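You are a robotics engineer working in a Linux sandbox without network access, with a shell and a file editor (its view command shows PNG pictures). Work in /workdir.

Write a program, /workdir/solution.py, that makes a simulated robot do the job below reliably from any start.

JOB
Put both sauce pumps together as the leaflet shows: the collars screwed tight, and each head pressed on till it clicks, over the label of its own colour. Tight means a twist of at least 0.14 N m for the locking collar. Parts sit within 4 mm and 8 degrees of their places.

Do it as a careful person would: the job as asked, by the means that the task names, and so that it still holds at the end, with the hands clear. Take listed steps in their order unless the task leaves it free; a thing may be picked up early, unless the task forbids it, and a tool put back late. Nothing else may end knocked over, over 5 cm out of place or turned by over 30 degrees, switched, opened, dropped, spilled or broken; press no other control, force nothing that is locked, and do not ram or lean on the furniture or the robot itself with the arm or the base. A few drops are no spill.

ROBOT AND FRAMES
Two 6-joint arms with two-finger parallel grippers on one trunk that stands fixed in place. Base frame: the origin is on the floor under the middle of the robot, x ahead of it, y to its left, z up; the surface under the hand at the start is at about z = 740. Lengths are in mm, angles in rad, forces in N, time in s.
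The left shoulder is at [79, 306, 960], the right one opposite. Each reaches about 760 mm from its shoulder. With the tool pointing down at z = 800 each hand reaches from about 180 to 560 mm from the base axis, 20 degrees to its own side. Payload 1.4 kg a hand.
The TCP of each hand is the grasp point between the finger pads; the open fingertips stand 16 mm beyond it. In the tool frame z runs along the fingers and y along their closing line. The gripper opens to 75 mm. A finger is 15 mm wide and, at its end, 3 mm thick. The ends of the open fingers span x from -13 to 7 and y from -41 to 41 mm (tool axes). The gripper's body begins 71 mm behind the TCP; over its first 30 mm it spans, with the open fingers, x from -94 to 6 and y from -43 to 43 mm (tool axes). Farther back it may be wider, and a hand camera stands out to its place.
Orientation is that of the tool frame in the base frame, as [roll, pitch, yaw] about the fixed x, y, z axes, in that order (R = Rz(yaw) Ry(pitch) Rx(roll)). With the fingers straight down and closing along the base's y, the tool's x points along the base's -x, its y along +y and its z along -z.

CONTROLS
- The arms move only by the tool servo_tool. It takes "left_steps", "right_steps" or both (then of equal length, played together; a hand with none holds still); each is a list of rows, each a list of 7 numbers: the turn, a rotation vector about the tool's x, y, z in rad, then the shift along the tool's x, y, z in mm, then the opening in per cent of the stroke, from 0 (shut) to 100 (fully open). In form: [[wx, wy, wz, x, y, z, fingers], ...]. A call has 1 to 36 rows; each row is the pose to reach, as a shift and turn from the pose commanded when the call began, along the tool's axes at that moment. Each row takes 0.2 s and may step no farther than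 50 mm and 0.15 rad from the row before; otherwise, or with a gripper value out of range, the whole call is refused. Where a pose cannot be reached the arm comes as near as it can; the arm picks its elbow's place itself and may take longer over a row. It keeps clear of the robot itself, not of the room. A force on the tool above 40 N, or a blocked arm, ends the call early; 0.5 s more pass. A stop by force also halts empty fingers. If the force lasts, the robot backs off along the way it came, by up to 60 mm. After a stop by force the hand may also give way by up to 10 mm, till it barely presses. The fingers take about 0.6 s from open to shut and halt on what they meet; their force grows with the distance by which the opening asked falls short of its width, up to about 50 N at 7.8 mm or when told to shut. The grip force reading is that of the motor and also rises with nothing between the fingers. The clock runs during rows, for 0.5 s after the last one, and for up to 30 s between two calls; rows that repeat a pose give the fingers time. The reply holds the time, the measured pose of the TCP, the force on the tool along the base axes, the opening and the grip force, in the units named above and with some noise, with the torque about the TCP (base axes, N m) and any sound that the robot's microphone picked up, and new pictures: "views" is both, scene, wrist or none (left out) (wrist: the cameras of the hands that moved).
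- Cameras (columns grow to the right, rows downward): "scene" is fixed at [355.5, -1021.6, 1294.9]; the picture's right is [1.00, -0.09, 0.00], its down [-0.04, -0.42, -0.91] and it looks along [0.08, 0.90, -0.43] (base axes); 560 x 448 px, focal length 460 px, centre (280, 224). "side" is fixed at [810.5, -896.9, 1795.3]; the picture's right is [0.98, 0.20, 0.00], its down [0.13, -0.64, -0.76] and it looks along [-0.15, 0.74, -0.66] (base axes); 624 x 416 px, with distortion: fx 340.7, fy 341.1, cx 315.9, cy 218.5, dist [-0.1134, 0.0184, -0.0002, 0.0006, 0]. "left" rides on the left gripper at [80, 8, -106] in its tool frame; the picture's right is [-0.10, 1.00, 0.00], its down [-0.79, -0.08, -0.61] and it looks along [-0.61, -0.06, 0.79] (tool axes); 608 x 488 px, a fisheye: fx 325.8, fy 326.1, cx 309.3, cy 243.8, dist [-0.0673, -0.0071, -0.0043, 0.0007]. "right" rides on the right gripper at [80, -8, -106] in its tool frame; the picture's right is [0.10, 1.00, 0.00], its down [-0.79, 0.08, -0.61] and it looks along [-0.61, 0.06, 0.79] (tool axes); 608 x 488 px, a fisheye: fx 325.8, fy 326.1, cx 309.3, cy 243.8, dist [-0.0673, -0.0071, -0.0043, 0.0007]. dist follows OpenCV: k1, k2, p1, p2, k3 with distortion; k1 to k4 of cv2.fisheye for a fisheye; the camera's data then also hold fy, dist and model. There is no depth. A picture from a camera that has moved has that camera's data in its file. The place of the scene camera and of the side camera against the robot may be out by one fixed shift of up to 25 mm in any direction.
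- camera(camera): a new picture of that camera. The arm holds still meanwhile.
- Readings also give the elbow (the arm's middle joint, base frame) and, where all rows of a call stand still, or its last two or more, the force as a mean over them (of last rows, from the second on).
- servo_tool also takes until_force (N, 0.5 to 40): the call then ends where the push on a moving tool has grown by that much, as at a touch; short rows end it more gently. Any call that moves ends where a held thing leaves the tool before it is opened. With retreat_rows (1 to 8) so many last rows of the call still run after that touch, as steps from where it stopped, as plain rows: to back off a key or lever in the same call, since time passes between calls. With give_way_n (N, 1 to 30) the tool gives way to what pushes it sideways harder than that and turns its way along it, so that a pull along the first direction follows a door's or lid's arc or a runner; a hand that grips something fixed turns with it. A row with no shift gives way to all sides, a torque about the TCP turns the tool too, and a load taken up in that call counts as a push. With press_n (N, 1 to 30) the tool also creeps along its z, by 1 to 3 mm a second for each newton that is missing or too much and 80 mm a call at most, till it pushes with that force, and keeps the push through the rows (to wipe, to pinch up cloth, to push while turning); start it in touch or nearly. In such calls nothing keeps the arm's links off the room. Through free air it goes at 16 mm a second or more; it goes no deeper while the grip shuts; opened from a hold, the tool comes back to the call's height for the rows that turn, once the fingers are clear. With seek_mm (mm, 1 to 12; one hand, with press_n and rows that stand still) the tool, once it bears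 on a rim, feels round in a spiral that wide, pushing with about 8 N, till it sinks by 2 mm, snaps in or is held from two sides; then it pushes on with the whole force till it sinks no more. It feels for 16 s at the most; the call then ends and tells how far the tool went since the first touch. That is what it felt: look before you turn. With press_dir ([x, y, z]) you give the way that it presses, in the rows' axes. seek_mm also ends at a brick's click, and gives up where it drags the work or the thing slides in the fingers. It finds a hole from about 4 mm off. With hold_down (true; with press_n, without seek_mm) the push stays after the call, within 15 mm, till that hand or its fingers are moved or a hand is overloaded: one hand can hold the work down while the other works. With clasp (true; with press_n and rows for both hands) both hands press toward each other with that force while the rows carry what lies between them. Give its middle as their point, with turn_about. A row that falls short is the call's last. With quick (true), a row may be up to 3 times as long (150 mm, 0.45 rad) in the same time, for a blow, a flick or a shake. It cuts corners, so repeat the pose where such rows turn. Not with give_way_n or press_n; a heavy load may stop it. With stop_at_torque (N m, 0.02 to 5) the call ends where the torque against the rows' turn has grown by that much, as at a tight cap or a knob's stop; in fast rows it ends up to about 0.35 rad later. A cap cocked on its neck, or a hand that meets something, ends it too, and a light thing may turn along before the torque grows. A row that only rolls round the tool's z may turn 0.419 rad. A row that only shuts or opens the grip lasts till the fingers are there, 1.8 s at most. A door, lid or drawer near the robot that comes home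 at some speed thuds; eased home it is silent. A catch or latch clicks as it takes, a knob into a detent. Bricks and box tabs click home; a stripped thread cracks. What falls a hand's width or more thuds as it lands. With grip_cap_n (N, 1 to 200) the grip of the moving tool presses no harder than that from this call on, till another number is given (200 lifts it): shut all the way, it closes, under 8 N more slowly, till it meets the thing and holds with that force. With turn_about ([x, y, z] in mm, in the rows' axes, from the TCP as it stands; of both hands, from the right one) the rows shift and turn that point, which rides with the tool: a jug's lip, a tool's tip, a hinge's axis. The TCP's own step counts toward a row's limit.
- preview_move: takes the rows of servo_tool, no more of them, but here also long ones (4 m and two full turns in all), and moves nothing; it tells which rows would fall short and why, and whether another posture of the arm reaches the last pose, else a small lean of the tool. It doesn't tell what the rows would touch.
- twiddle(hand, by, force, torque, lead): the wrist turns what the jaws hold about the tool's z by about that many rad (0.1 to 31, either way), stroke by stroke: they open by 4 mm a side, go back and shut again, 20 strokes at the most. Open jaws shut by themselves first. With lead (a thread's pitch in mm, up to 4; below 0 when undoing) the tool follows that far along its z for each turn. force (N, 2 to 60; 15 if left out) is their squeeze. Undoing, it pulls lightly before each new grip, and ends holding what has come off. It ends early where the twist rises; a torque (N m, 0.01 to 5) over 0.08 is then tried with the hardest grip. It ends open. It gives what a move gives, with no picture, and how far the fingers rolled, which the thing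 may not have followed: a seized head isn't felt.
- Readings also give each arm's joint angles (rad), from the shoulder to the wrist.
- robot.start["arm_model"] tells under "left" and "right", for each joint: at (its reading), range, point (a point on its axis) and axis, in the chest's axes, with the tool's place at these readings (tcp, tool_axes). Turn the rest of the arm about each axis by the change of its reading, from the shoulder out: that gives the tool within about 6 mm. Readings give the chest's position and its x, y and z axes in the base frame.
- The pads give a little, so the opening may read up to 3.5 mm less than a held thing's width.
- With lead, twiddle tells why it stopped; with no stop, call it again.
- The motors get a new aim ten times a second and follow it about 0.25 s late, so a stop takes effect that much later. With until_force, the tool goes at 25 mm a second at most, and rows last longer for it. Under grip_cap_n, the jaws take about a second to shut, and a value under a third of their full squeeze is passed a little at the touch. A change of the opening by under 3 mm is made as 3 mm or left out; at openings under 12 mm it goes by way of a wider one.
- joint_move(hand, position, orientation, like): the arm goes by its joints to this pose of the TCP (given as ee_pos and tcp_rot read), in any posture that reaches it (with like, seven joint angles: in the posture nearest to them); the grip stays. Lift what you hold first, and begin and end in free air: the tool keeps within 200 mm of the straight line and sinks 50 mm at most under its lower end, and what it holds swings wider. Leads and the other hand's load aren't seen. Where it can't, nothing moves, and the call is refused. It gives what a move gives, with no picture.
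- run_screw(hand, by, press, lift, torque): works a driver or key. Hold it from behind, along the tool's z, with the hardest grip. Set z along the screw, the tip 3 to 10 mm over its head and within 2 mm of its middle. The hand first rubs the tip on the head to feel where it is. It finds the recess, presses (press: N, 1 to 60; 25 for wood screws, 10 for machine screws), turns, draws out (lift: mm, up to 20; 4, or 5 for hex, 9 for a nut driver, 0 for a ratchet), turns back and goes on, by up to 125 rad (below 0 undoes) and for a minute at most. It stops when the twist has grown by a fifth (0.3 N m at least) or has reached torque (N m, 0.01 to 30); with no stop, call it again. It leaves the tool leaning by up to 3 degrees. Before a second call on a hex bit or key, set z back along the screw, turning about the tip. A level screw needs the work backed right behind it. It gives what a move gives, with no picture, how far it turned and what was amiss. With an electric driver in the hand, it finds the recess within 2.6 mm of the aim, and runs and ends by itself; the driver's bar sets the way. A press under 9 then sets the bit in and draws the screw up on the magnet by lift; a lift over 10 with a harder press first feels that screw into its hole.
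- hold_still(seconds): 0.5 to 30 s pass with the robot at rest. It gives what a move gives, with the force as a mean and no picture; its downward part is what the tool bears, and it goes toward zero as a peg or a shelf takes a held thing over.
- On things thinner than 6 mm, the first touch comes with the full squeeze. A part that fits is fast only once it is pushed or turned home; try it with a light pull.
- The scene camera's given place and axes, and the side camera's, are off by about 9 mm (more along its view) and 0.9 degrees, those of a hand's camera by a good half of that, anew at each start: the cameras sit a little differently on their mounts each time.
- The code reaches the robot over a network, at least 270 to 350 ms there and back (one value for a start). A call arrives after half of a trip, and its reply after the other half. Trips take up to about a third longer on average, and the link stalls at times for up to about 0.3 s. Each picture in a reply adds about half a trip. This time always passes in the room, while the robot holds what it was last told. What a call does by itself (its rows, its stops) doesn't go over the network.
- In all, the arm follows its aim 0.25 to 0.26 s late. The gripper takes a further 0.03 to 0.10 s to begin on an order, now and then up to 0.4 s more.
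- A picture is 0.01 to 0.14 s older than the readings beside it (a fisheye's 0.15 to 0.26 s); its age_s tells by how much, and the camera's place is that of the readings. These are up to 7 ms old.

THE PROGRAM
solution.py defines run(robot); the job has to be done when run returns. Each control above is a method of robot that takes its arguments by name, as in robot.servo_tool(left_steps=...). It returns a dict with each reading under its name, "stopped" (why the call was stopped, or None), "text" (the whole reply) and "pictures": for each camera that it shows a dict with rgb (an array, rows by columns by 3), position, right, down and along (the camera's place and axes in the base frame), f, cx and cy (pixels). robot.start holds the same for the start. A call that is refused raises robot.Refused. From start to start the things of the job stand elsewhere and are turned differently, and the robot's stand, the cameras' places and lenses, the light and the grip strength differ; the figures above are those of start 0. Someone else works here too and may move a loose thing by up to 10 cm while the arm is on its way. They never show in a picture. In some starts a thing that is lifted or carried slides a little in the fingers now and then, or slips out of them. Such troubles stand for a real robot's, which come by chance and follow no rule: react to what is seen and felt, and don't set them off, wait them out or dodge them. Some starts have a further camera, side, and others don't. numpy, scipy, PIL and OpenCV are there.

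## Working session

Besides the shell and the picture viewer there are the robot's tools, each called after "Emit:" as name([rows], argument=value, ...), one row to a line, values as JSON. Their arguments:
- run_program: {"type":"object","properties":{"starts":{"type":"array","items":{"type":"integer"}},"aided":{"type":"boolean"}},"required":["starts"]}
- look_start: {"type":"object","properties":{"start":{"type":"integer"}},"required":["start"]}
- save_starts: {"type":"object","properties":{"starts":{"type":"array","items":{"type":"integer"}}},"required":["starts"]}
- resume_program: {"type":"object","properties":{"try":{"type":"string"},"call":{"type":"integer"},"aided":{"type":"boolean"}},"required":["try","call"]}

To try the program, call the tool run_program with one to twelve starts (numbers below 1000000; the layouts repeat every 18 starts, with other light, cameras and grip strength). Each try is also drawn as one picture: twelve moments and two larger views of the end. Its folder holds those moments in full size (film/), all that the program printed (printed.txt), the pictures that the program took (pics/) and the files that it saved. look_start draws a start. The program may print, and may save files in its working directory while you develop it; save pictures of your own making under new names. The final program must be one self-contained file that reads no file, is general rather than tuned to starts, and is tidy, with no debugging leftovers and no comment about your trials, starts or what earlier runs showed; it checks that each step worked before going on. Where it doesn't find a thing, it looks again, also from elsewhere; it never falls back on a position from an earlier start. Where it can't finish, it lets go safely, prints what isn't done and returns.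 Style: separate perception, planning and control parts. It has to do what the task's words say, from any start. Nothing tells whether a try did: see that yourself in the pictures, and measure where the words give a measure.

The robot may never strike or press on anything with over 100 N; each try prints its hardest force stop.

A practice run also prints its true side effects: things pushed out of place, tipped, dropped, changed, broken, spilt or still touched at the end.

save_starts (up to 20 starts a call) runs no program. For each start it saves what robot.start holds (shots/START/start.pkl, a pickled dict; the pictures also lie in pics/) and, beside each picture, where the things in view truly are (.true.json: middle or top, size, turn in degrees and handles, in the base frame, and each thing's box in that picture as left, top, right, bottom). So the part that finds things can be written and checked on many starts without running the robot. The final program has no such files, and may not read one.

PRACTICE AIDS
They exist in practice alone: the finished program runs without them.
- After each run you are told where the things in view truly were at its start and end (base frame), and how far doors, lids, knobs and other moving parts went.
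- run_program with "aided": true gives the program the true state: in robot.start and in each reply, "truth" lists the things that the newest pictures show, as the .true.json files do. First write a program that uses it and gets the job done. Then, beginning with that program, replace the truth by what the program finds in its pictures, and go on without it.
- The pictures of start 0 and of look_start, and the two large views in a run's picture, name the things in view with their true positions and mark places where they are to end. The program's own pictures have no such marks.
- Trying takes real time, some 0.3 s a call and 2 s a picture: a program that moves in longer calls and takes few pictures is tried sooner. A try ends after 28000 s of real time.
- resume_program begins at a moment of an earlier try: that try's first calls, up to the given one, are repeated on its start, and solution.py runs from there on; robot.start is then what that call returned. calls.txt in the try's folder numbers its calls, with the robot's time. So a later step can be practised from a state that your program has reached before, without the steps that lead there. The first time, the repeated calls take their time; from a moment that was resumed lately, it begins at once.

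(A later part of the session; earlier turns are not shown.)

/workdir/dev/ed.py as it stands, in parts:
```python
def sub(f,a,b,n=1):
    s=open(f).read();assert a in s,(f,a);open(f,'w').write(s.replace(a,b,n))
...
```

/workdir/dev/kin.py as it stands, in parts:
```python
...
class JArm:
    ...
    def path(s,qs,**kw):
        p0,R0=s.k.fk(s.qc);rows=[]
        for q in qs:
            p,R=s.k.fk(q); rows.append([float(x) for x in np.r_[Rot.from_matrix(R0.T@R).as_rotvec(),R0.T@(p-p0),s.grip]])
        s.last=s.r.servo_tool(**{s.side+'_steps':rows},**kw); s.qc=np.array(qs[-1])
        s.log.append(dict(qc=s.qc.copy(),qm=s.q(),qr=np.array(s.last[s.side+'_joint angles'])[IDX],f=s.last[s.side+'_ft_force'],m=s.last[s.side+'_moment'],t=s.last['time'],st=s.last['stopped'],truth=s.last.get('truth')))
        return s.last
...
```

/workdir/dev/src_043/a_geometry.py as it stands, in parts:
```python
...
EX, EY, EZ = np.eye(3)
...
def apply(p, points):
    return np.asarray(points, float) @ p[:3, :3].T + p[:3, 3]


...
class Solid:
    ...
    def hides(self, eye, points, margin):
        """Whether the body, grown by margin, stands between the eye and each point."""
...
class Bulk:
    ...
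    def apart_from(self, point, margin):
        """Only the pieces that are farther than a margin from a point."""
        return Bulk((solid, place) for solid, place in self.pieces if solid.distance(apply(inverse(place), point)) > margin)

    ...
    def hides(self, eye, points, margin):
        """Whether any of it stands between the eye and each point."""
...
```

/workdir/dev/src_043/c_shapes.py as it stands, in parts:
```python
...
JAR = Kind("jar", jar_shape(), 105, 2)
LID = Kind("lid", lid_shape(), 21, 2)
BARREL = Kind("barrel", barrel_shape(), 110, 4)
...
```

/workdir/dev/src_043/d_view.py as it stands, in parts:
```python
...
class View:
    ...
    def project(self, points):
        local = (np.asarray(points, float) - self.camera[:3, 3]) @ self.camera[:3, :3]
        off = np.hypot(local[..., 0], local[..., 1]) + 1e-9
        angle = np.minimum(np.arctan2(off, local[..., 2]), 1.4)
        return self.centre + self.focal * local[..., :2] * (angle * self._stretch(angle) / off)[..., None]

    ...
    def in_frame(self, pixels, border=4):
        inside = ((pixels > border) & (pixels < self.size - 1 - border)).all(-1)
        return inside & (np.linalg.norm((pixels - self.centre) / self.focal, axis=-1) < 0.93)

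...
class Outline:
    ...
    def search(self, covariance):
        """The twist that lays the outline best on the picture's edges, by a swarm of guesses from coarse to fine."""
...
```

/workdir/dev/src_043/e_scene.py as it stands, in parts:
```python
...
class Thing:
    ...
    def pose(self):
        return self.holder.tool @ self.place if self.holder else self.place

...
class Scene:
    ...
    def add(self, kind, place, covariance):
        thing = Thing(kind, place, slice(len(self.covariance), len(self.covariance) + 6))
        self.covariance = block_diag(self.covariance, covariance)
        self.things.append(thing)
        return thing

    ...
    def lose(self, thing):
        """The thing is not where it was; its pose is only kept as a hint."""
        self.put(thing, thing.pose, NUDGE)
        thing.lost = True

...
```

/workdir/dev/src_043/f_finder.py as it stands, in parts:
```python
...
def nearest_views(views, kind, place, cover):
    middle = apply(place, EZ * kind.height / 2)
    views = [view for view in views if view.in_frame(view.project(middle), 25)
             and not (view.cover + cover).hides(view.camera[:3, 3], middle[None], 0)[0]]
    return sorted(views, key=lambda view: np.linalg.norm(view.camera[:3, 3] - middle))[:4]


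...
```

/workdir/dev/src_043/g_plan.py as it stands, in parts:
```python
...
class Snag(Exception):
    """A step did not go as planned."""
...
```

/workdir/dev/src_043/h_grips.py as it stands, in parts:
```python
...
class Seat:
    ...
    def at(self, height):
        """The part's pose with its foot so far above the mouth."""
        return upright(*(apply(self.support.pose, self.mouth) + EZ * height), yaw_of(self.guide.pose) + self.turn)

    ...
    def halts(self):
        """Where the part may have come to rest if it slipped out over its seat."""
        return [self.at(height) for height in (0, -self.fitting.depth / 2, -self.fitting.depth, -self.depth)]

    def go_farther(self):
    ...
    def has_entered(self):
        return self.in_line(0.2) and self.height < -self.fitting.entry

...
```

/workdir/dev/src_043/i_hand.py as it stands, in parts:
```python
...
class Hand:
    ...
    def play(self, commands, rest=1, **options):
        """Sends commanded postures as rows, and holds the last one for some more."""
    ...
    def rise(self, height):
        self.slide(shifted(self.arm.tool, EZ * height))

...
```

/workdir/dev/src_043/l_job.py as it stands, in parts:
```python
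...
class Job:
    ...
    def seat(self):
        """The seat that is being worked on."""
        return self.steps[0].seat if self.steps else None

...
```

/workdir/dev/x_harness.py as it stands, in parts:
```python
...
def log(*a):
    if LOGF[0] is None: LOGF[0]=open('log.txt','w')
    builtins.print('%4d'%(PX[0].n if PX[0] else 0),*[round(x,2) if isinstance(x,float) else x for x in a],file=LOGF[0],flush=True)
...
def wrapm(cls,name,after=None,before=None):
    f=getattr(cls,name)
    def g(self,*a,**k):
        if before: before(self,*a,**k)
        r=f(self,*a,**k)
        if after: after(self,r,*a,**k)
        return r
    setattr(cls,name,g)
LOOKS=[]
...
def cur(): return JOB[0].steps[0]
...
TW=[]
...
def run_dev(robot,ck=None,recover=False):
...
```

View /workdir/v/b.jpg

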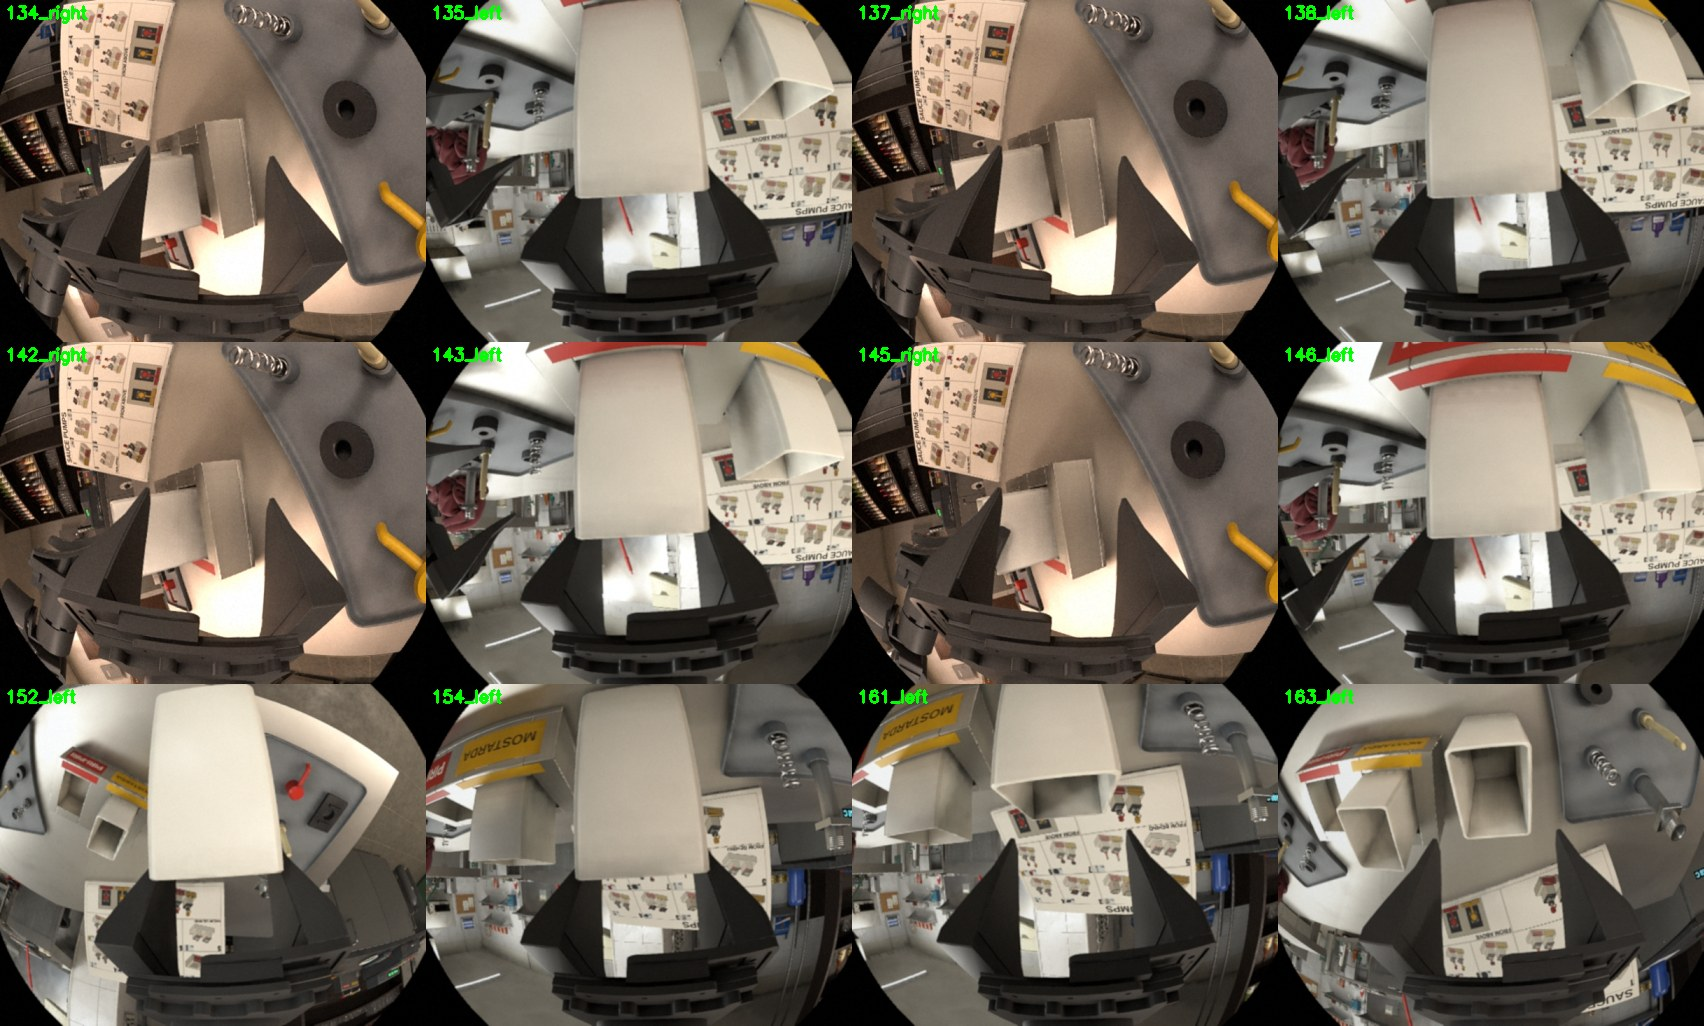

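View /workdir/v/a.jpg

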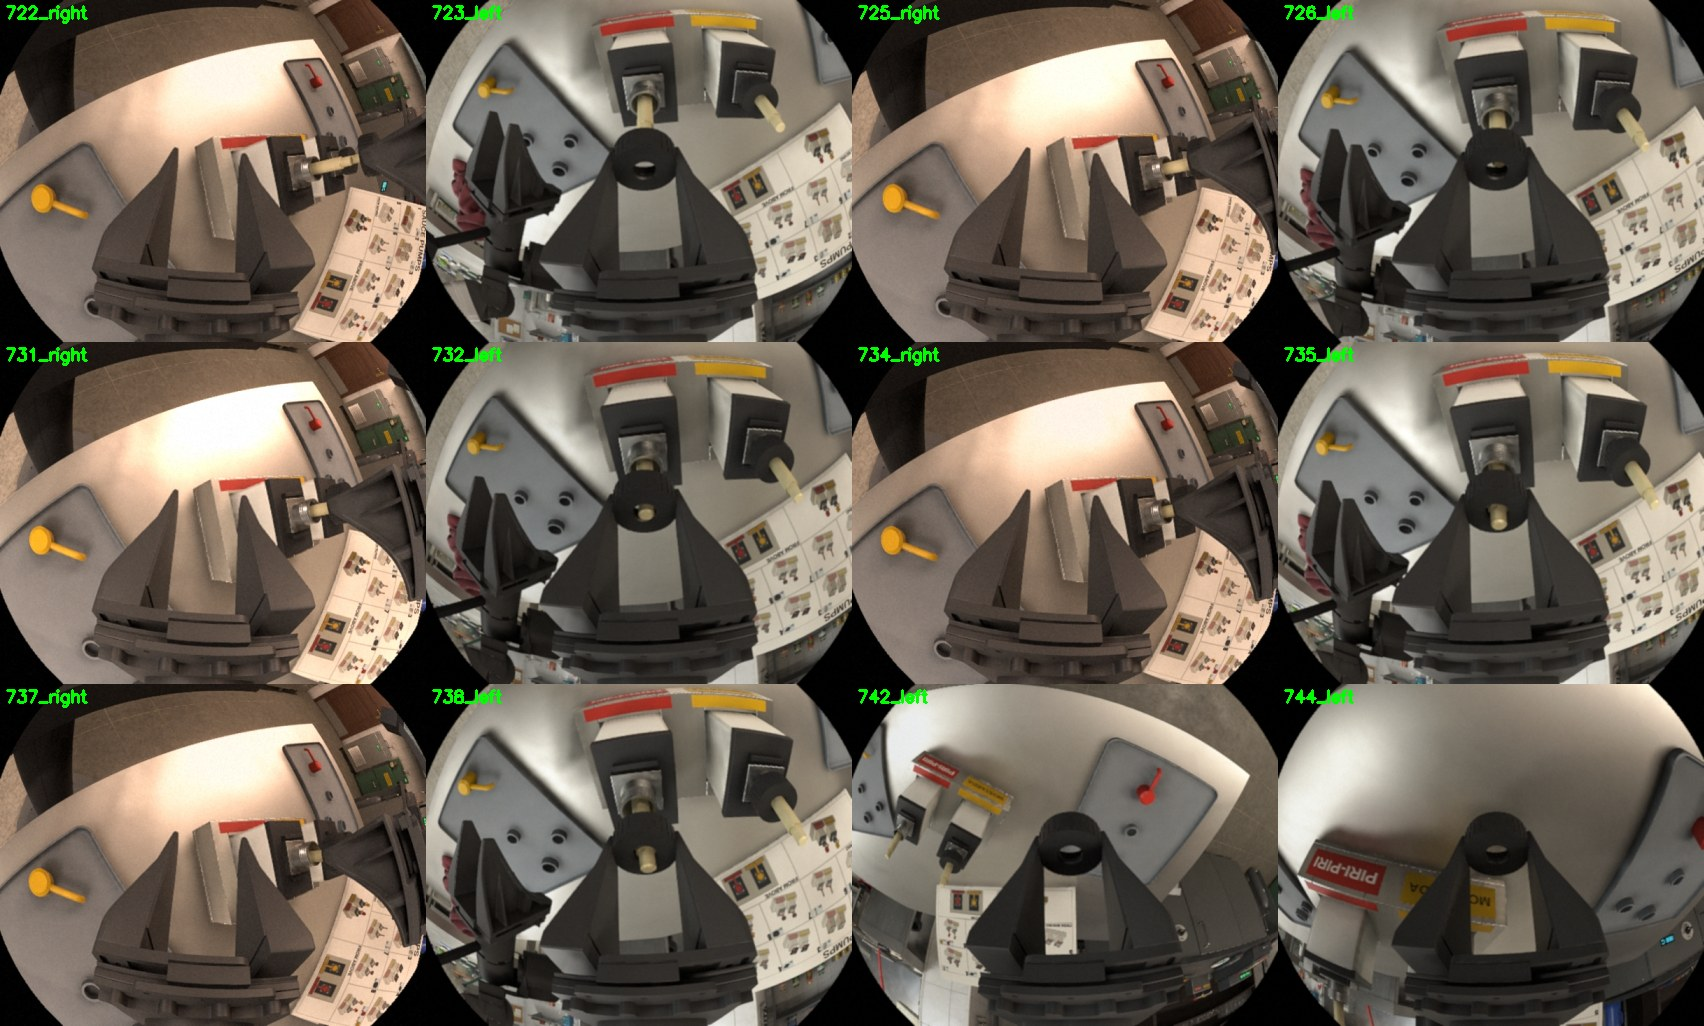

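```bash
cd /workdir && python - <<'E'
import sys; sys.path.insert(0,'dev')
from ed import sub
sub('src/f_finder.py','''    middle = apply(place, EZ * kind.height / 2)
    views = [view for view in views if view.in_frame(view.project(middle), 25)
             and not (view.cover + cover).hides(view.camera[:3, 3], middle[None], 0)[0]]
''','''    """The views nearest to a place that would show a thing's middle there, or its top."""
    middle, top = points = apply(place, np.outer((0.5, 1), EZ * kind.height))
    cover = cover.apart_from(top, 0)
    views = [view for view in views if view.in_frame(view.project(middle), 25)
             and not (view.cover + cover).hides(view.camera[:3, 3], points, 0).all()]
''')
sub('src/h_grips.py','''        """Where the part may have come to rest if it slipped out over its seat."""
        return [self.at(height) for height in (0, -self.fitting.depth / 2, -self.fitting.depth, -self.depth)]
''','''        """Where the part may have come to rest if it was lost over its seat."""
        heights = (*np.arange(0, -self.fitting.depth, -10), -self.fitting.depth, -self.depth)
        return [self.at(height) for height in dict.fromkeys(heights)]
''')
E
cat > dev/x_fault.py <<'E'

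# dev only: from start number 200 on, snags are brought about on purpose
N=int(re.search(r'start(\d+)',os.getcwd()).group(1)) if 'start' in os.getcwd() else 0
MODE=N%4 if N>=200 else -1
DONE=set();RNG=np.random.default_rng(N)
ORDER=['jar','lid','barrel','spring','piston','collar','head']
def due(seat,tag,both=False):
    name=seat.part.kind.name.split()[-1];key=(name,seat.colour,tag)
    if key in DONE or not (both or (ORDER.index(name)+N//4+(seat.colour=='red'))%2): return False
    DONE.add(key);log('FAULT',tag,name,seat.colour);return True
def f_check(s):
    if MODE==0 and due(s.seat,'lost at home'):
        s.scene.lose(s.part);raise Snag('on purpose: lost at home')
wrapm(Fitter,'check',before=f_check)
def f_release(s):
    if MODE==0 and isinstance(cur(),Screwer) and cur().turned>2 and not cur().tight and due(cur().seat,'lost while screwing'):
        s.scene.lose(cur().collar);raise Snag('on purpose: lost while screwing')
wrapm(Handler,'release',after=lambda s,r:f_release(s))
def f_slide(s,r,target,pace=.4,force=None,point=None):
    if MODE!=1 or force is None or not JOB[0].steps: return
    c=cur()
    if isinstance(c,Fitter) and c.seat.has_entered() and due(c.seat,'stop in push'): raise Snag('on purpose: stop in push')
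    if isinstance(c,Screwer) and c.turned>2 and len(TW)>3 and due(c.seat,'stop in stroke'): TW.clear();raise Snag('on purpose: stop in stroke')
wrapm(Hand,'slide',f_slide)
def f_dip(s,r,*a):
    if MODE==2 and due(cur().seat,'stop in dip'): raise Snag('on purpose: stop in dip')
wrapm(Hand,'dip',f_dip)
def f_take(s,r,part,leg,*a):
    if MODE==3 and not a and part.kind not in (JAR,LID) and due(cur().seat,'slip',part.kind is not BARREL):
        hand=s.worker;hand.rise(RNG.uniform(10,28));log('  slips from',part.pose[:3,3].round())
        hand.opening=min(75,hand.hold.width+6);s.scene.lose(part)
        hand.play([],rest=5,views='wrist');LOOKS.append(dict(n=-PX[0].n,dummy=1))
        raise Snag('on purpose: slipped '+part.kind.name)
wrapm(Handler,'take',f_take)
def run(robot): run_dev(robot)
E
grep -n "def pick_up" -A3 src/k_fitter.py; dev/build.sh dev/x_harness.py dev/x_fault.py; cat dev/t41.py | head -40
```

```text
59:    def pick_up(self, part, leg):
60-        self.take(part, leg)
61-        self.worker.rise(25)
62-        self.scene.loosen(part, TOUCHED)
2928 solution.py
exec(open('/workdir/dev/t40.py').read().split("def weigh2")[0])
for s,n0,c,tl in CASES:
  for skip in (0,5) if s!=103 else (0,):
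    job,views=case(s,n0,5,skip);sc=job.scene;part=job.seat.part;kind=part.kind
    t0=time.time()
    pts=spots_round(part.pose,90,90);area=np.clip([pts[:, :2].min(0) - 200, pts[:, :2].max(0) + 200], *WORK_AREA)
    plan=FloorPlan(views,area)
    r=toppled_places(sc,plan,kind)
    print('==',s,c,tl,' | '.join('%s t%.0f %.2f'%(apply(p,EZ*55).round(),np.degrees(tilt_of(p)),q) for p,q in r[:3]),'%.0f s'%(time.time()-t0))
    if not skip: pickle.dump(r[0][0],open('/workdir/dev/top%d.pkl'%s,'wb'))
```

Emit:
run_program(starts=[21,25,200,201,202,203,204,205,206,207], aided=true)

```text
start 21: the program ran to its end; ended at 2370 s after 868 calls; force stops 1, the hardest at 40 N; side effects: none; picture: runs/044_start21/film.png
truly, at the start (base frame, mm): sauce pump stand middle [473.0, 201.0, 765.0], turned -114.0 degrees; sauce jar middle [566.0, 638.0, 796.0], turned -95.0 degrees; jar lid middle [416.0, 651.0, 754.0], turned -95.0 degrees; pump barrel middle [574.0, 555.0, 799.0], turned -95.0 degrees; pump spring middle [528.0, 486.0, 774.0], turned -95.0 degrees; pump piston middle [479.0, 564.0, 788.0], turned -95.0 degrees; sauce jar middle [544.0, -171.0, 796.0], turned -122.0 degrees; jar lid middle [424.0, -188.0, 754.0], turned 68.0 degrees; pump barrel middle [489.0, -294.0, 795.0], turned -146.0 degrees; pump spring middle [513.0, -40.0, 774.0], turned -90.0 degrees; pump piston middle [458.0, -113.0, 788.0], turned -90.0 degrees; locking collar middle [439.0, 499.0, 752.0], turned -5.0 degrees; yellow pump head middle [340.0, -66.0, 758.0], turned 129.0 degrees; locking collar middle [423.0, -45.0, 752.0], turned 0.0 degrees; red pump head middle [366.0, 555.0, 758.0], turned -95.0 degrees; red staff t-shirt middle [488.0, -437.0, 784.0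], its own corners (two of the hem, then the upper outer ends) [[479.0, -343.0, 744.0], [507.0, -447.0, 742.0], [358.0, -356.0, 752.0], [547.0, -367.0, 741.0]], the middle of its top edge [455.0, -548.0, 745.0], 12% lying open
truly, at the end (base frame, mm): sauce pump stand middle [474.0, 201.0, 765.0], turned -114.0 degrees; sauce jar middle [495.0, 249.0, 798.0], turned -116.0 degrees; jar lid middle [495.0, 249.0, 855.0], turned -117.0 degrees; pump barrel middle [495.0, 247.0, 834.0], turned -116.0 degrees; pump piston middle [494.0, 248.0, 889.0], turned -145.0 degrees; sauce jar middle [453.0, 153.0, 798.0], turned -115.0 degrees; jar lid middle [453.0, 153.0, 855.0], turned 63.0 degrees; pump barrel middle [454.0, 154.0, 834.0], turned -116.0 degrees; pump piston middle [454.0, 154.0, 889.0], turned -72.0 degrees; locking collar middle [495.0, 247.0, 885.0], turned -53.0 degrees; yellow pump head middle [474.0, 257.0, 935.0], turned -114.0 degrees; locking collar middle [454.0, 154.0, 885.0], turned 33.0 degrees; red pump head middle [434.0, 163.0, 935.0], turned -113.0 degrees; red staff t-shirt middle [488.0, -437.0, 784.0], its own corners (two of the hem, then the upper outer ends) [[479.0, -343.0, 744.0], [507.0, -447.0, 742.0], [358.0, -356.0, 752.0], [547.0, -367.0, 741.0]], the middle of its top edge [455.0, -548.0, 745.0], 12% lying open; left sauce pump tray middle [475.0, 576.0, 749.0], turned -95.0 degrees; right sauce pump tray middle [453.0, -125.0, 749.0], turned -90.0 degrees
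637 Snag: the left arm stopped: stopped in row 1 (left hand): the force on the tool passed its limit at 40 N (the readings are from after the stop); the commanded pose is now the measured one
868 Both pumps are together.

start 25: the program ran to its end; ended at 2518 s after 918 calls; force stops 0; side effects: none; picture: runs/044_start25/film.png
truly, at the start (base frame, mm): sauce pump stand middle [298.0, 181.0, 765.0], turned 157.0 degrees; sauce jar middle [434.0, 619.0, 796.0], turned -91.0 degrees; jar lid middle [284.0, 621.0, 754.0], turned -91.0 degrees; pump barrel middle [448.0, 537.0, 799.0], turned -91.0 degrees; pump spring middle [407.0, 464.0, 774.0], turned -91.0 degrees; pump piston middle [353.0, 538.0, 788.0], turned -91.0 degrees; sauce jar middle [438.0, -195.0, 796.0], turned -90.0 degrees; jar lid middle [322.0, -208.0, 754.0], turned 67.0 degrees; pump barrel middle [415.0, -282.0, 795.0], turned -46.0 degrees; pump spring middle [413.0, -40.0, 774.0], turned -90.0 degrees; pump piston middle [358.0, -113.0, 788.0], turned -90.0 degrees; locking collar middle [317.0, 470.0, 752.0], turned -1.0 degrees; yellow pump head middle [258.0, -103.0, 758.0], turned 149.0 degrees; locking collar middle [323.0, -45.0, 752.0], turned 0.0 degrees; red pump head middle [240.0, 521.0, 758.0], turned -91.0 degrees; left sauce pump tray middle [348.0, 550.0, 749.0], turned -91.0 degrees
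truly, at the end (base frame, mm): sauce pump stand middle [298.0, 181.0, 765.0], turned 157.0 degrees; sauce jar middle [249.0, 201.0, 798.0], turned -24.0 degrees; jar lid middle [249.0, 201.0, 855.0], turned -26.0 degrees; pump barrel middle [248.0, 200.0, 834.0], turned -117.0 degrees; pump spring middle [248.0, 200.0, 815.0], turned -167.0 degrees; pump piston middle [248.0, 200.0, 889.0], turned -176.0 degrees; sauce jar middle [345.0, 160.0, 798.0], turned -24.0 degrees; jar lid middle [345.0, 160.0, 855.0], turned 154.0 degrees; pump barrel middle [344.0, 159.0, 834.0], turned -26.0 degrees; pump spring middle [344.0, 159.0, 815.0], turned -71.0 degrees; pump piston middle [344.0, 159.0, 889.0], turned -55.0 degrees; locking collar middle [248.0, 200.0, 885.0], turned -85.0 degrees; yellow pump head middle [353.0, 180.0, 935.0], turned 157.0 degrees; locking collar middle [344.0, 159.0, 885.0], turned 35.0 degrees; red pump head middle [257.0, 221.0, 935.0], turned 156.0 degrees; red staff t-shirt middle [388.0, -437.0, 784.0], its own corners (two of the hem, then the upper outer ends) [[379.0, -343.0, 744.0], [407.0, -447.0, 742.0], [258.0, -356.0, 752.0], [447.0, -367.0, 741.0]], the middle of its top edge [355.0, -548.0, 745.0], 12% lying open
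62 Snag: a part slipped out of the right hand
168 Snag: a part slipped out of the left hand
684 Snag: the collar does not sit right
918 Both pumps are together.

start 200: the program ran to its end; ended at 3359 s after 1165 calls; force stops 0; side effects: none; picture: runs/044_start200/film.png
truly, at the start (base frame, mm): sauce pump stand middle [482.0, 136.0, 765.0], turned 41.0 degrees; sauce jar middle [535.0, 492.0, 796.0], turned -87.0 degrees; jar lid middle [385.0, 484.0, 754.0], turned -87.0 degrees; pump barrel middle [554.0, 411.0, 799.0], turned -87.0 degrees; pump spring middle [517.0, 336.0, 774.0], turned -87.0 degrees; pump piston middle [459.0, 406.0, 788.0], turned -87.0 degrees; sauce jar middle [516.0, -297.0, 796.0], turned 89.0 degrees; jar lid middle [428.0, -391.0, 750.0], turned -92.0 degrees; pump barrel middle [376.0, -312.0, 799.0], turned -113.0 degrees; pump spring middle [528.0, -144.0, 774.0], turned -91.0 degrees; pump piston middle [471.0, -216.0, 788.0], turned -91.0 degrees; locking collar middle [427.0, 336.0, 752.0], turned 3.0 degrees; yellow pump head middle [358.0, -214.0, 758.0], turned 32.0 degrees; locking collar middle [438.0, -147.0, 752.0], turned -1.0 degrees; red pump head middle [348.0, 382.0, 758.0], turned -87.0 degrees; red staff t-shirt middle [488.0, -537.0, 784.0], its own corners (two of the hem, then the upper outer ends) [[479.0, -443.0, 744.0], [507.0, -547.0, 742.0], [358.0, -456.0, 752.0], [547.0, -467.0, 741.0]], the middle of its top edge [455.0, -648.0, 745.0], 12% lying open
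truly, at the end (base frame, mm): sauce pump stand middle [483.0, 136.0, 765.0], turned 41.0 degrees; sauce jar middle [522.0, 169.0, 798.0], turned -141.0 degrees; jar lid middle [522.0, 169.0, 855.0], turned -143.0 degrees; pump barrel middle [522.0, 169.0, 834.0], turned -141.0 degrees; pump piston middle [522.0, 169.0, 889.0], turned -133.0 degrees; sauce jar middle [444.0, 101.0, 798.0], turned -141.0 degrees; jar lid middle [444.0, 101.0, 855.0], turned 38.0 degrees; pump barrel middle [445.0, 101.0, 834.0], turned -52.0 degrees; pump piston middle [445.0, 101.0, 889.0], turned -81.0 degrees; locking collar middle [522.0, 169.0, 885.0], turned -75.0 degrees; yellow pump head middle [459.0, 85.0, 935.0], turned 40.0 degrees; locking collar middle [445.0, 101.0, 885.0], turned 23.0 degrees; red pump head middle [537.0, 152.0, 935.0], turned 42.0 degrees; left sauce pump tray middle [453.0, 418.0, 749.0], turned -87.0 degrees; red staff t-shirt middle [488.0, -537.0, 784.0], its own corners (two of the hem, then the upper outer ends) [[479.0, -443.0, 744.0], [507.0, -547.0, 742.0], [358.0, -456.0, 752.0], [547.0, -467.0, 741.0]], the middle of its top edge [455.0, -648.0, 745.0], 12% lying open; right sauce pump tray middle [466.0, -227.0, 749.0], turned -91.0 degrees
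146 Snag: on purpose: lost at home
227 Snag: on purpose: lost at home
390 Snag: on purpose: lost at home
580 Snag: on purpose: lost at home
662 Snag: on purpose: lost at home
720 Snag: on purpose: lost while screwing
1132 Snag: on purpose: lost at home
1165 Both pumps are together.

start 201: the program ran to its end; ended at 3143 s after 1120 calls; force stops 0; side effects: none; picture: runs/044_start201/film.png
truly, at the start (base frame, mm): sauce pump stand middle [473.0, 201.0, 765.0], turned -114.0 degrees; sauce jar middle [566.0, 638.0, 796.0], turned -95.0 degrees; jar lid middle [416.0, 651.0, 754.0], turned -95.0 degrees; pump barrel middle [574.0, 555.0, 799.0], turned -95.0 degrees; pump spring middle [528.0, 486.0, 774.0], turned -95.0 degrees; pump piston middle [479.0, 564.0, 788.0], turned -95.0 degrees; sauce jar middle [544.0, -171.0, 796.0], turned -122.0 degrees; jar lid middle [424.0, -188.0, 754.0], turned 68.0 degrees; pump barrel middle [489.0, -294.0, 795.0], turned -146.0 degrees; pump spring middle [513.0, -40.0, 774.0], turned -90.0 degrees; pump piston middle [458.0, -113.0, 788.0], turned -90.0 degrees; locking collar middle [439.0, 499.0, 752.0], turned -5.0 degrees; yellow pump head middle [340.0, -66.0, 758.0], turned 129.0 degrees; locking collar middle [423.0, -45.0, 752.0], turned 0.0 degrees; red pump head middle [366.0, 555.0, 758.0], turned -95.0 degrees; red staff t-shirt middle [488.0, -437.0, 784.0], its own corners (two of the hem, then the upper outer ends) [[479.0, -343.0, 744.0], [507.0, -447.0, 742.0], [358.0, -356.0, 752.0], [547.0, -367.0, 741.0]], the middle of its top edge [455.0, -548.0, 745.0], 12% lying open
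truly, at the end (base frame, mm): sauce pump stand middle [474.0, 201.0, 765.0], turned -114.0 degrees; sauce jar middle [495.0, 249.0, 798.0], turned -116.0 degrees; jar lid middle [495.0, 249.0, 855.0], turned -117.0 degrees; pump barrel middle [495.0, 247.0, 834.0], turned -117.0 degrees; pump spring middle [494.0, 249.0, 815.0], turned -103.0 degrees; pump piston middle [494.0, 248.0, 889.0], turned -136.0 degrees; sauce jar middle [453.0, 153.0, 798.0], turned 64.0 degrees; jar lid middle [453.0, 153.0, 855.0], turned 63.0 degrees; pump barrel middle [454.0, 153.0, 834.0], turned -117.0 degrees; pump spring middle [455.0, 153.0, 815.0], turned -87.0 degrees; pump piston middle [454.0, 153.0, 889.0], turned -70.0 degrees; locking collar middle [495.0, 247.0, 885.0], turned -60.0 degrees; yellow pump head middle [474.0, 257.0, 935.0], turned -114.0 degrees; locking collar middle [454.0, 153.0, 885.0], turned 33.0 degrees; red pump head middle [434.0, 162.0, 935.0], turned -114.0 degrees; red staff t-shirt middle [488.0, -437.0, 784.0], its own corners (two of the hem, then the upper outer ends) [[479.0, -343.0, 744.0], [507.0, -447.0, 742.0], [358.0, -356.0, 752.0], [547.0, -367.0, 741.0]], the middle of its top edge [455.0, -548.0, 745.0], 12% lying open
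115 Snag: the left arm cannot reach there
170 Snag: on purpose: stop in push
181 Snag: the jar is not where it was
249 Snag: on purpose: stop in push
445 Snag: on purpose: stop in push
461 Snag: the barrel is not where it was
528 Snag: on purpose: stop in push
630 Snag: on purpose: stop in push
691 Snag: on purpose: stop in push
753 Snag: on purpose: stop in stroke
1093 Snag: on purpose: stop in push
1120 Both pumps are together.

start 202: the program ran to its end; ended at 2759 s after 1005 calls; force stops 0; side effects: none; picture: runs/044_start202/film.png
truly, at the start (base frame, mm): sauce pump stand middle [352.0, 39.0, 765.0], turned 137.0 degrees; sauce jar middle [487.0, 442.0, 796.0], turned -91.0 degrees; jar lid middle [337.0, 445.0, 754.0], turned -91.0 degrees; pump barrel middle [500.0, 360.0, 799.0], turned -91.0 degrees; pump spring middle [459.0, 288.0, 774.0], turned -91.0 degrees; pump piston middle [405.0, 362.0, 788.0], turned -91.0 degrees; sauce jar middle [455.0, -343.0, 796.0], turned 98.0 degrees; jar lid middle [338.0, -345.0, 754.0], turned -90.0 degrees; pump barrel middle [503.0, -263.0, 799.0], turned -90.0 degrees; pump spring middle [463.0, -190.0, 774.0], turned -90.0 degrees; pump piston middle [408.0, -263.0, 788.0], turned -90.0 degrees; locking collar middle [369.0, 294.0, 752.0], turned -1.0 degrees; yellow pump head middle [287.0, -442.0, 754.0], turned -85.0 degrees; locking collar middle [373.0, -195.0, 752.0], turned 0.0 degrees; red pump head middle [293.0, 346.0, 758.0], turned -91.0 degrees; right sauce pump tray middle [403.0, -275.0, 749.0], turned -90.0 degrees
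truly, at the end (base frame, mm): sauce pump stand middle [352.0, 39.0, 765.0], turned 137.0 degrees; sauce jar middle [315.0, 76.0, 798.0], turned 135.0 degrees; jar lid middle [315.0, 76.0, 855.0], turned 134.0 degrees; pump barrel middle [313.0, 76.0, 834.0], turned -136.0 degrees; pump piston middle [314.0, 77.0, 889.0], turned -153.0 degrees; sauce jar middle [391.0, 4.0, 798.0], turned 135.0 degrees; jar lid middle [391.0, 4.0, 855.0], turned -47.0 degrees; pump barrel middle [390.0, 4.0, 834.0], turned -45.0 degrees; pump spring middle [390.0, 4.0, 815.0], turned -55.0 degrees; pump piston middle [390.0, 4.0, 889.0], turned -59.0 degrees; locking collar middle [313.0, 76.0, 885.0], turned -108.0 degrees; yellow pump head middle [405.0, 21.0, 935.0], turned 138.0 degrees; locking collar middle [390.0, 4.0, 885.0], turned -15.0 degrees; red pump head middle [329.0, 93.0, 935.0], turned 137.0 degrees; left sauce pump tray middle [401.0, 374.0, 749.0], turned -91.0 degrees; right sauce pump tray middle [403.0, -275.0, 749.0], turned -90.0 degrees
112 Snag: on purpose: stop in dip
125 Snag: the jar is not where it was
176 Snag: on purpose: stop in dip
318 Snag: on purpose: stop in dip
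326 Snag: the barrel is not where it was
380 Snag: on purpose: stop in dip
486 Snag: on purpose: stop in dip
540 Snag: on purpose: stop in dip
548 Snag: the collar is not where it was
881 Snag: the yellow head is not where it was
972 Snag: on purpose: stop in dip
1005 Both pumps are together.

start 203: the program ran to its end; ended at 3422 s after 1205 calls; force stops 0; side effects: none; picture: runs/044_start203/film.png
truly, at the start (base frame, mm): sauce pump stand middle [430.0, 150.0, 765.0], turned -30.0 degrees; sauce jar middle [496.0, 529.0, 796.0], turned -84.0 degrees; jar lid middle [347.0, 514.0, 754.0], turned -84.0 degrees; pump barrel middle [519.0, 449.0, 799.0], turned -84.0 degrees; pump spring middle [487.0, 372.0, 774.0], turned -84.0 degrees; pump piston middle [425.0, 440.0, 788.0], turned -84.0 degrees; sauce jar middle [453.0, -303.0, 796.0], turned 43.0 degrees; jar lid middle [320.0, -294.0, 754.0], turned -93.0 degrees; pump barrel middle [489.0, -220.0, 799.0], turned -93.0 degrees; pump spring middle [453.0, -145.0, 774.0], turned -93.0 degrees; pump piston middle [394.0, -215.0, 788.0], turned -93.0 degrees; locking collar middle [397.0, 368.0, 752.0], turned 6.0 degrees; yellow pump head middle [325.0, -226.0, 758.0], turned -102.0 degrees; locking collar middle [363.0, -146.0, 752.0], turned -3.0 degrees; red pump head middle [315.0, 411.0, 758.0], turned -84.0 degrees; right sauce pump tray middle [389.0, -227.0, 749.0], turned -93.0 degrees
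truly, at the end (base frame, mm): sauce pump stand middle [430.0, 150.0, 765.0], turned -30.0 degrees; sauce jar middle [385.0, 175.0, 798.0], turned -31.0 degrees; jar lid middle [385.0, 175.0, 855.0], turned -33.0 degrees; pump barrel middle [384.0, 175.0, 834.0], turned -123.0 degrees; pump piston middle [384.0, 175.0, 889.0], turned -127.0 degrees; sauce jar middle [475.0, 124.0, 798.0], turned 148.0 degrees; jar lid middle [475.0, 124.0, 855.0], turned 146.0 degrees; pump barrel middle [474.0, 125.0, 834.0], turned 147.0 degrees; locking collar middle [384.0, 175.0, 885.0], turned -75.0 degrees; yellow pump head middle [373.0, 156.0, 935.0], turned -30.0 degrees; locking collar middle [474.0, 125.0, 885.0], turned 26.0 degrees; red pump head middle [463.0, 106.0, 935.0], turned -30.0 degrees; left sauce pump tray middle [419.0, 451.0, 749.0], turned -84.0 degrees; red staff t-shirt middle [438.0, -537.0, 784.0], its own corners (two of the hem, then the upper outer ends) [[429.0, -443.0, 744.0], [457.0, -547.0, 742.0], [308.0, -456.0, 752.0], [497.0, -467.0, 741.0]], the middle of its top edge [405.0, -648.0, 745.0], 12% lying open; right sauce pump tray middle [388.0, -227.0, 749.0], turned -93.0 degrees
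166 Snag: the right arm fell short
278 Snag: on purpose: slipped barrel
320 Snag: the piston is not where it was
373 Snag: a part slipped out of the left hand
448 Snag: on purpose: slipped spring
507 Snag: on purpose: slipped spring
574 Snag: on purpose: slipped piston
639 Snag: on purpose: slipped piston
706 Snag: on purpose: slipped collar
896 Snag: on purpose: slipped collar
1083 Snag: on purpose: slipped yellow head
1150 Snag: on purpose: slipped red head
1205 Both pumps are together.

start 204: the program ran to its end; ended at 3332 s after 1130 calls; force stops 0; side effects: none; picture: runs/044_start204/film.png
truly, at the start (base frame, mm): sauce pump stand middle [319.0, 22.0, 765.0], turned -129.0 degrees; sauce jar middle [429.0, 442.0, 796.0], turned -84.0 degrees; jar lid middle [280.0, 427.0, 754.0], turned -84.0 degrees; pump barrel middle [452.0, 361.0, 799.0], turned -84.0 degrees; pump spring middle [420.0, 285.0, 774.0], turned -84.0 degrees; pump piston middle [358.0, 352.0, 788.0], turned -84.0 degrees; sauce jar middle [448.0, -346.0, 796.0], turned -86.0 degrees; jar lid middle [298.0, -356.0, 754.0], turned -86.0 degrees; pump barrel middle [408.0, -258.0, 799.0], turned 107.0 degrees; pump spring middle [413.0, -193.0, 774.0], turned -86.0 degrees; pump piston middle [363.0, -270.0, 788.0], turned -86.0 degrees; locking collar middle [330.0, 281.0, 752.0], turned 6.0 degrees; yellow pump head middle [247.0, -266.0, 758.0], turned -45.0 degrees; locking collar middle [324.0, -204.0, 752.0], turned 4.0 degrees; red pump head middle [248.0, 323.0, 758.0], turned -84.0 degrees; red staff t-shirt middle [388.0, -587.0, 784.0], its own corners (two of the hem, then the upper outer ends) [[379.0, -493.0, 744.0], [407.0, -597.0, 742.0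], [258.0, -506.0, 752.0], [447.0, -517.0, 741.0]], the middle of its top edge [355.0, -698.0, 745.0], 12% lying open
truly, at the end (base frame, mm): sauce pump stand middle [320.0, 22.0, 765.0], turned -129.0 degrees; sauce jar middle [353.0, 62.0, 798.0], turned -130.0 degrees; jar lid middle [353.0, 62.0, 855.0], turned -132.0 degrees; pump barrel middle [353.0, 62.0, 834.0], turned -131.0 degrees; pump piston middle [352.0, 62.0, 889.0], turned -133.0 degrees; sauce jar middle [287.0, -18.0, 798.0], turned -130.0 degrees; jar lid middle [287.0, -18.0, 855.0], turned -132.0 degrees; pump barrel middle [287.0, -19.0, 834.0], turned -131.0 degrees; pump piston middle [286.0, -18.0, 889.0], turned -42.0 degrees; locking collar middle [353.0, 62.0, 885.0], turned 15.0 degrees; yellow pump head middle [335.0, 76.0, 935.0], turned -129.0 degrees; locking collar middle [287.0, -19.0, 885.0], turned -8.0 degrees; red pump head middle [269.0, -4.0, 935.0], turned -129.0 degrees; left sauce pump tray middle [352.0, 364.0, 749.0], turned -84.0 degrees; right sauce pump tray middle [359.0, -282.0, 749.0], turned -86.0 degrees; red staff t-shirt middle [388.0, -587.0, 784.0], its own corners (two of the hem, then the upper outer ends) [[379.0, -493.0, 744.0], [407.0, -597.0, 742.0], [258.0, -506.0, 752.0], [447.0, -517.0, 741.0]], the middle of its top edge [355.0, -698.0, 745.0], 12% lying open
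74 Snag: on purpose: lost at home
109 Snag: the barrel is not where it was
234 Snag: on purpose: lost at home
302 Snag: on purpose: lost at home
365 Snag: the piston is not where it was
537 Snag: on purpose: lost at home
806 Snag: on purpose: lost at home
868 Snag: on purpose: lost while screwing
1026 Snag: on purpose: lost at home
1130 Both pumps are together.

start 205: the program ran to its end; ended at 3610 s after 1208 calls; force stops 0; side effects: none; picture: runs/044_start205/film.png
truly, at the start (base frame, mm): sauce pump stand middle [298.0, 181.0, 765.0], turned 157.0 degrees; sauce jar middle [434.0, 619.0, 796.0], turned -91.0 degrees; jar lid middle [284.0, 621.0, 754.0], turned -91.0 degrees; pump barrel middle [448.0, 537.0, 799.0], turned -91.0 degrees; pump spring middle [407.0, 464.0, 774.0], turned -91.0 degrees; pump piston middle [353.0, 538.0, 788.0], turned -91.0 degrees; sauce jar middle [438.0, -195.0, 796.0], turned -90.0 degrees; jar lid middle [322.0, -208.0, 754.0], turned 67.0 degrees; pump barrel middle [415.0, -282.0, 795.0], turned -46.0 degrees; pump spring middle [413.0, -40.0, 774.0], turned -90.0 degrees; pump piston middle [358.0, -113.0, 788.0], turned -90.0 degrees; locking collar middle [317.0, 470.0, 752.0], turned -1.0 degrees; yellow pump head middle [258.0, -103.0, 758.0], turned 149.0 degrees; locking collar middle [323.0, -45.0, 752.0], turned 0.0 degrees; red pump head middle [240.0, 521.0, 758.0], turned -91.0 degrees; red staff t-shirt middle [388.0, -437.0, 784.0], its own corners (two of the hem, then the upper outer ends) [[379.0, -343.0, 744.0], [407.0, -447.0, 742.0], [258.0, -356.0, 752.0], [447.0, -367.0, 741.0]], the middle of its top edge [355.0, -548.0, 745.0], 12% lying open
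truly, at the end (base frame, mm): sauce pump stand middle [298.0, 181.0, 765.0], turned 157.0 degrees; sauce jar middle [250.0, 201.0, 798.0], turned -25.0 degrees; jar lid middle [250.0, 201.0, 855.0], turned 153.0 degrees; pump barrel middle [250.0, 200.0, 834.0], turned 153.0 degrees; sauce jar middle [345.0, 160.0, 798.0], turned -24.0 degrees; jar lid middle [345.0, 160.0, 855.0], turned 154.0 degrees; pump barrel middle [346.0, 160.0, 834.0], turned 64.0 degrees; pump spring middle [345.0, 159.0, 815.0], turned -68.0 degrees; pump piston middle [346.0, 160.0, 889.0], turned -59.0 degrees; locking collar middle [250.0, 200.0, 885.0], turned -85.0 degrees; yellow pump head middle [355.0, 180.0, 935.0], turned 157.0 degrees; locking collar middle [346.0, 160.0, 885.0], turned 35.0 degrees; red pump head middle [259.0, 221.0, 935.0], turned 157.0 degrees; red staff t-shirt middle [392.0, -441.0, 781.0], its own corners (two of the hem, then the upper outer ends) [[382.0, -342.0, 743.0], [407.0, -449.0, 742.0], [257.0, -358.0, 752.0], [450.0, -372.0, 741.0]], the middle of its top edge [353.0, -549.0, 745.0], 12% lying open; left sauce pump tray middle [348.0, 550.0, 749.0], turned -91.0 degrees; right sauce pump tray middle [353.0, -125.0, 749.0], turned -90.0 degrees
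104 Snag: on purpose: stop in push
228 Snag: on purpose: stop in push
264 Snag: a part slipped out of the right hand
295 Snag: a part slipped out of the right hand
365 Snag: a part slipped out of the right hand
396 Snag: the right arm has no clear route
441 Snag: on purpose: stop in push
454 Snag: the barrel is not where it was
498 Snag: a part slipped out of the left hand
651 Snag: on purpose: stop in push
684 Snag: on purpose: stop in push
945 Snag: on purpose: stop in push
1005 Snag: on purpose: stop in stroke
1131 Snag: on purpose: stop in push
1208 Both pumps are together.

start 206: the program ran to its end; ended at 422 s after 84 calls; force stops 0; side effects: none; picture: runs/044_start206/film.png
truly, at the start (base frame, mm): sauce pump stand middle [386.0, 75.0, 765.0], turned -178.0 degrees; sauce jar middle [433.0, 430.0, 796.0], turned -78.0 degrees; jar lid middle [287.0, 398.0, 754.0], turned -78.0 degrees; pump barrel middle [465.0, 353.0, 799.0], turned -78.0 degrees; pump spring middle [442.0, 274.0, 774.0], turned -78.0 degrees; pump piston middle [373.0, 333.0, 788.0], turned -78.0 degrees; sauce jar middle [438.0, -345.0, 796.0], turned -90.0 degrees; jar lid middle [288.0, -345.0, 754.0], turned -90.0 degrees; pump barrel middle [398.0, -436.0, 795.0], turned 79.0 degrees; pump spring middle [413.0, -190.0, 774.0], turned -90.0 degrees; pump piston middle [358.0, -263.0, 788.0], turned -90.0 degrees; locking collar middle [353.0, 259.0, 752.0], turned 12.0 degrees; yellow pump head middle [246.0, -245.0, 758.0], turned -90.0 degrees; locking collar middle [323.0, -195.0, 752.0], turned 0.0 degrees; red pump head middle [267.0, 292.0, 758.0], turned -78.0 degrees; right sauce pump tray middle [353.0, -275.0, 749.0], turned -90.0 degrees
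truly, at the end (base frame, mm): sauce pump stand middle [386.0, 75.0, 765.0], turned -178.0 degrees; sauce jar middle [433.0, 430.0, 796.0], turned -78.0 degrees; jar lid middle [287.0, 398.0, 754.0], turned -78.0 degrees; pump barrel middle [465.0, 353.0, 799.0], turned -78.0 degrees; pump spring middle [442.0, 274.0, 774.0], turned -78.0 degrees; pump piston middle [373.0, 333.0, 788.0], turned -78.0 degrees; sauce jar middle [438.0, -345.0, 796.0], turned -90.0 degrees; jar lid middle [288.0, -345.0, 754.0], turned -90.0 degrees; pump barrel middle [398.0, -436.0, 795.0], turned 79.0 degrees; pump spring middle [413.0, -190.0, 774.0], turned -90.0 degrees; pump piston middle [358.0, -263.0, 788.0], turned -90.0 degrees; locking collar middle [353.0, 259.0, 752.0], turned 12.0 degrees; yellow pump head middle [246.0, -245.0, 758.0], turned -90.0 degrees; locking collar middle [323.0, -195.0, 752.0], turned 0.0 degrees; red pump head middle [267.0, 292.0, 758.0], turned -78.0 degrees; left sauce pump tray middle [365.0, 344.0, 749.0], turned -78.0 degrees
76 Snag: the piston was not found
82 Snag: the piston was not found
84 Snag: the piston was not found
84 Snag: the piston was not found
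84 Snag: the piston was not found
84 Snag: the piston was not found
84 Snag: the piston was not found
84 Snag: the piston was not found
84 Giving up: 8 attempts were in vain
84 Not done: the whole job

start 207: the program ran to its end; ended at 1255 s after 433 calls; force stops 0; side effects: none; picture: runs/044_start207/film.png
truly, at the start (base frame, mm): sauce pump stand middle [375.0, 181.0, 765.0], turned 78.0 degrees; sauce jar middle [582.0, 602.0, 796.0], turned -92.0 degrees; jar lid middle [432.0, 608.0, 754.0], turned -92.0 degrees; pump barrel middle [593.0, 519.0, 799.0], turned -92.0 degrees; pump spring middle [550.0, 448.0, 774.0], turned -92.0 degrees; pump piston middle [498.0, 523.0, 788.0], turned -92.0 degrees; sauce jar middle [538.0, -245.0, 796.0], turned -90.0 degrees; jar lid middle [418.0, -247.0, 754.0], turned 113.0 degrees; pump barrel middle [534.0, -343.0, 795.0], turned -72.0 degrees; pump spring middle [513.0, -90.0, 774.0], turned -90.0 degrees; pump piston middle [458.0, -163.0, 788.0], turned -90.0 degrees; locking collar middle [460.0, 457.0, 752.0], turned -2.0 degrees; yellow pump head middle [352.0, -161.0, 758.0], turned -101.0 degrees; locking collar middle [423.0, -95.0, 752.0], turned 0.0 degrees; red pump head middle [385.0, 510.0, 758.0], turned -92.0 degrees; red staff t-shirt middle [488.0, -487.0, 784.0], its own corners (two of the hem, then the upper outer ends) [[479.0, -393.0, 744.0], [507.0, -497.0, 742.0], [358.0, -406.0, 752.0], [547.0, -417.0, 741.0]], the middle of its top edge [455.0, -598.0, 745.0], 12% lying open
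truly, at the end (base frame, mm): sauce pump stand middle [375.0, 181.0, 765.0], turned 78.0 degrees; sauce jar middle [385.0, 232.0, 798.0], turned -101.0 degrees; jar lid middle [385.0, 232.0, 855.0], turned -101.0 degrees; pump barrel middle [384.0, 231.0, 834.0], turned -100.0 degrees; pump spring middle [549.0, 448.0, 774.0], turned -93.0 degrees; pump piston middle [497.0, 523.0, 788.0], turned -93.0 degrees; sauce jar middle [363.0, 130.0, 798.0], turned -101.0 degrees; jar lid middle [363.0, 130.0, 855.0], turned 79.0 degrees; pump barrel middle [363.0, 129.0, 834.0], turned -11.0 degrees; pump spring middle [491.0, -104.0, 761.0], turned -48.0 degrees; pump piston middle [458.0, -163.0, 788.0], turned -90.0 degrees; locking collar middle [460.0, 457.0, 752.0], turned -3.0 degrees; yellow pump head middle [352.0, -161.0, 758.0], turned -101.0 degrees; locking collar middle [423.0, -95.0, 752.0], turned 0.0 degrees; red pump head middle [385.0, 510.0, 758.0], turned -93.0 degrees; red staff t-shirt middle [488.0, -487.0, 784.0], its own corners (two of the hem, then the upper outer ends) [[479.0, -393.0, 744.0], [507.0, -497.0, 742.0], [358.0, -406.0, 752.0], [547.0, -417.0, 741.0]], the middle of its top edge [455.0, -598.0, 745.0], 12% lying open
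161 Snag: a part slipped out of the right hand
258 Snag: the lid does not sit right
299 Snag: on purpose: slipped barrel
413 Snag: on purpose: slipped spring
433 Snag: no grip takes the spring to its place
433 Snag: no grip takes the spring to its place
433 Snag: no grip takes the spring to its place
433 Snag: no grip takes the spring to its place
433 Snag: no grip takes the spring to its place
433 Snag: no grip takes the spring to its place
433 Snag: no grip takes the spring to its place
433 Giving up: 8 attempts were in vain
433 Not done: fitting the yellow pump's spring; fitting the red pump's spring; fitting the yellow pump's piston; fitting the red pump's piston; fitting the yellow pump's collar; screwing the yellow pump's collar tight; fitting the red pump's collar; screwing the red pump's collar tight; fitting the yellow pump's head; fitting the red pump's head
```

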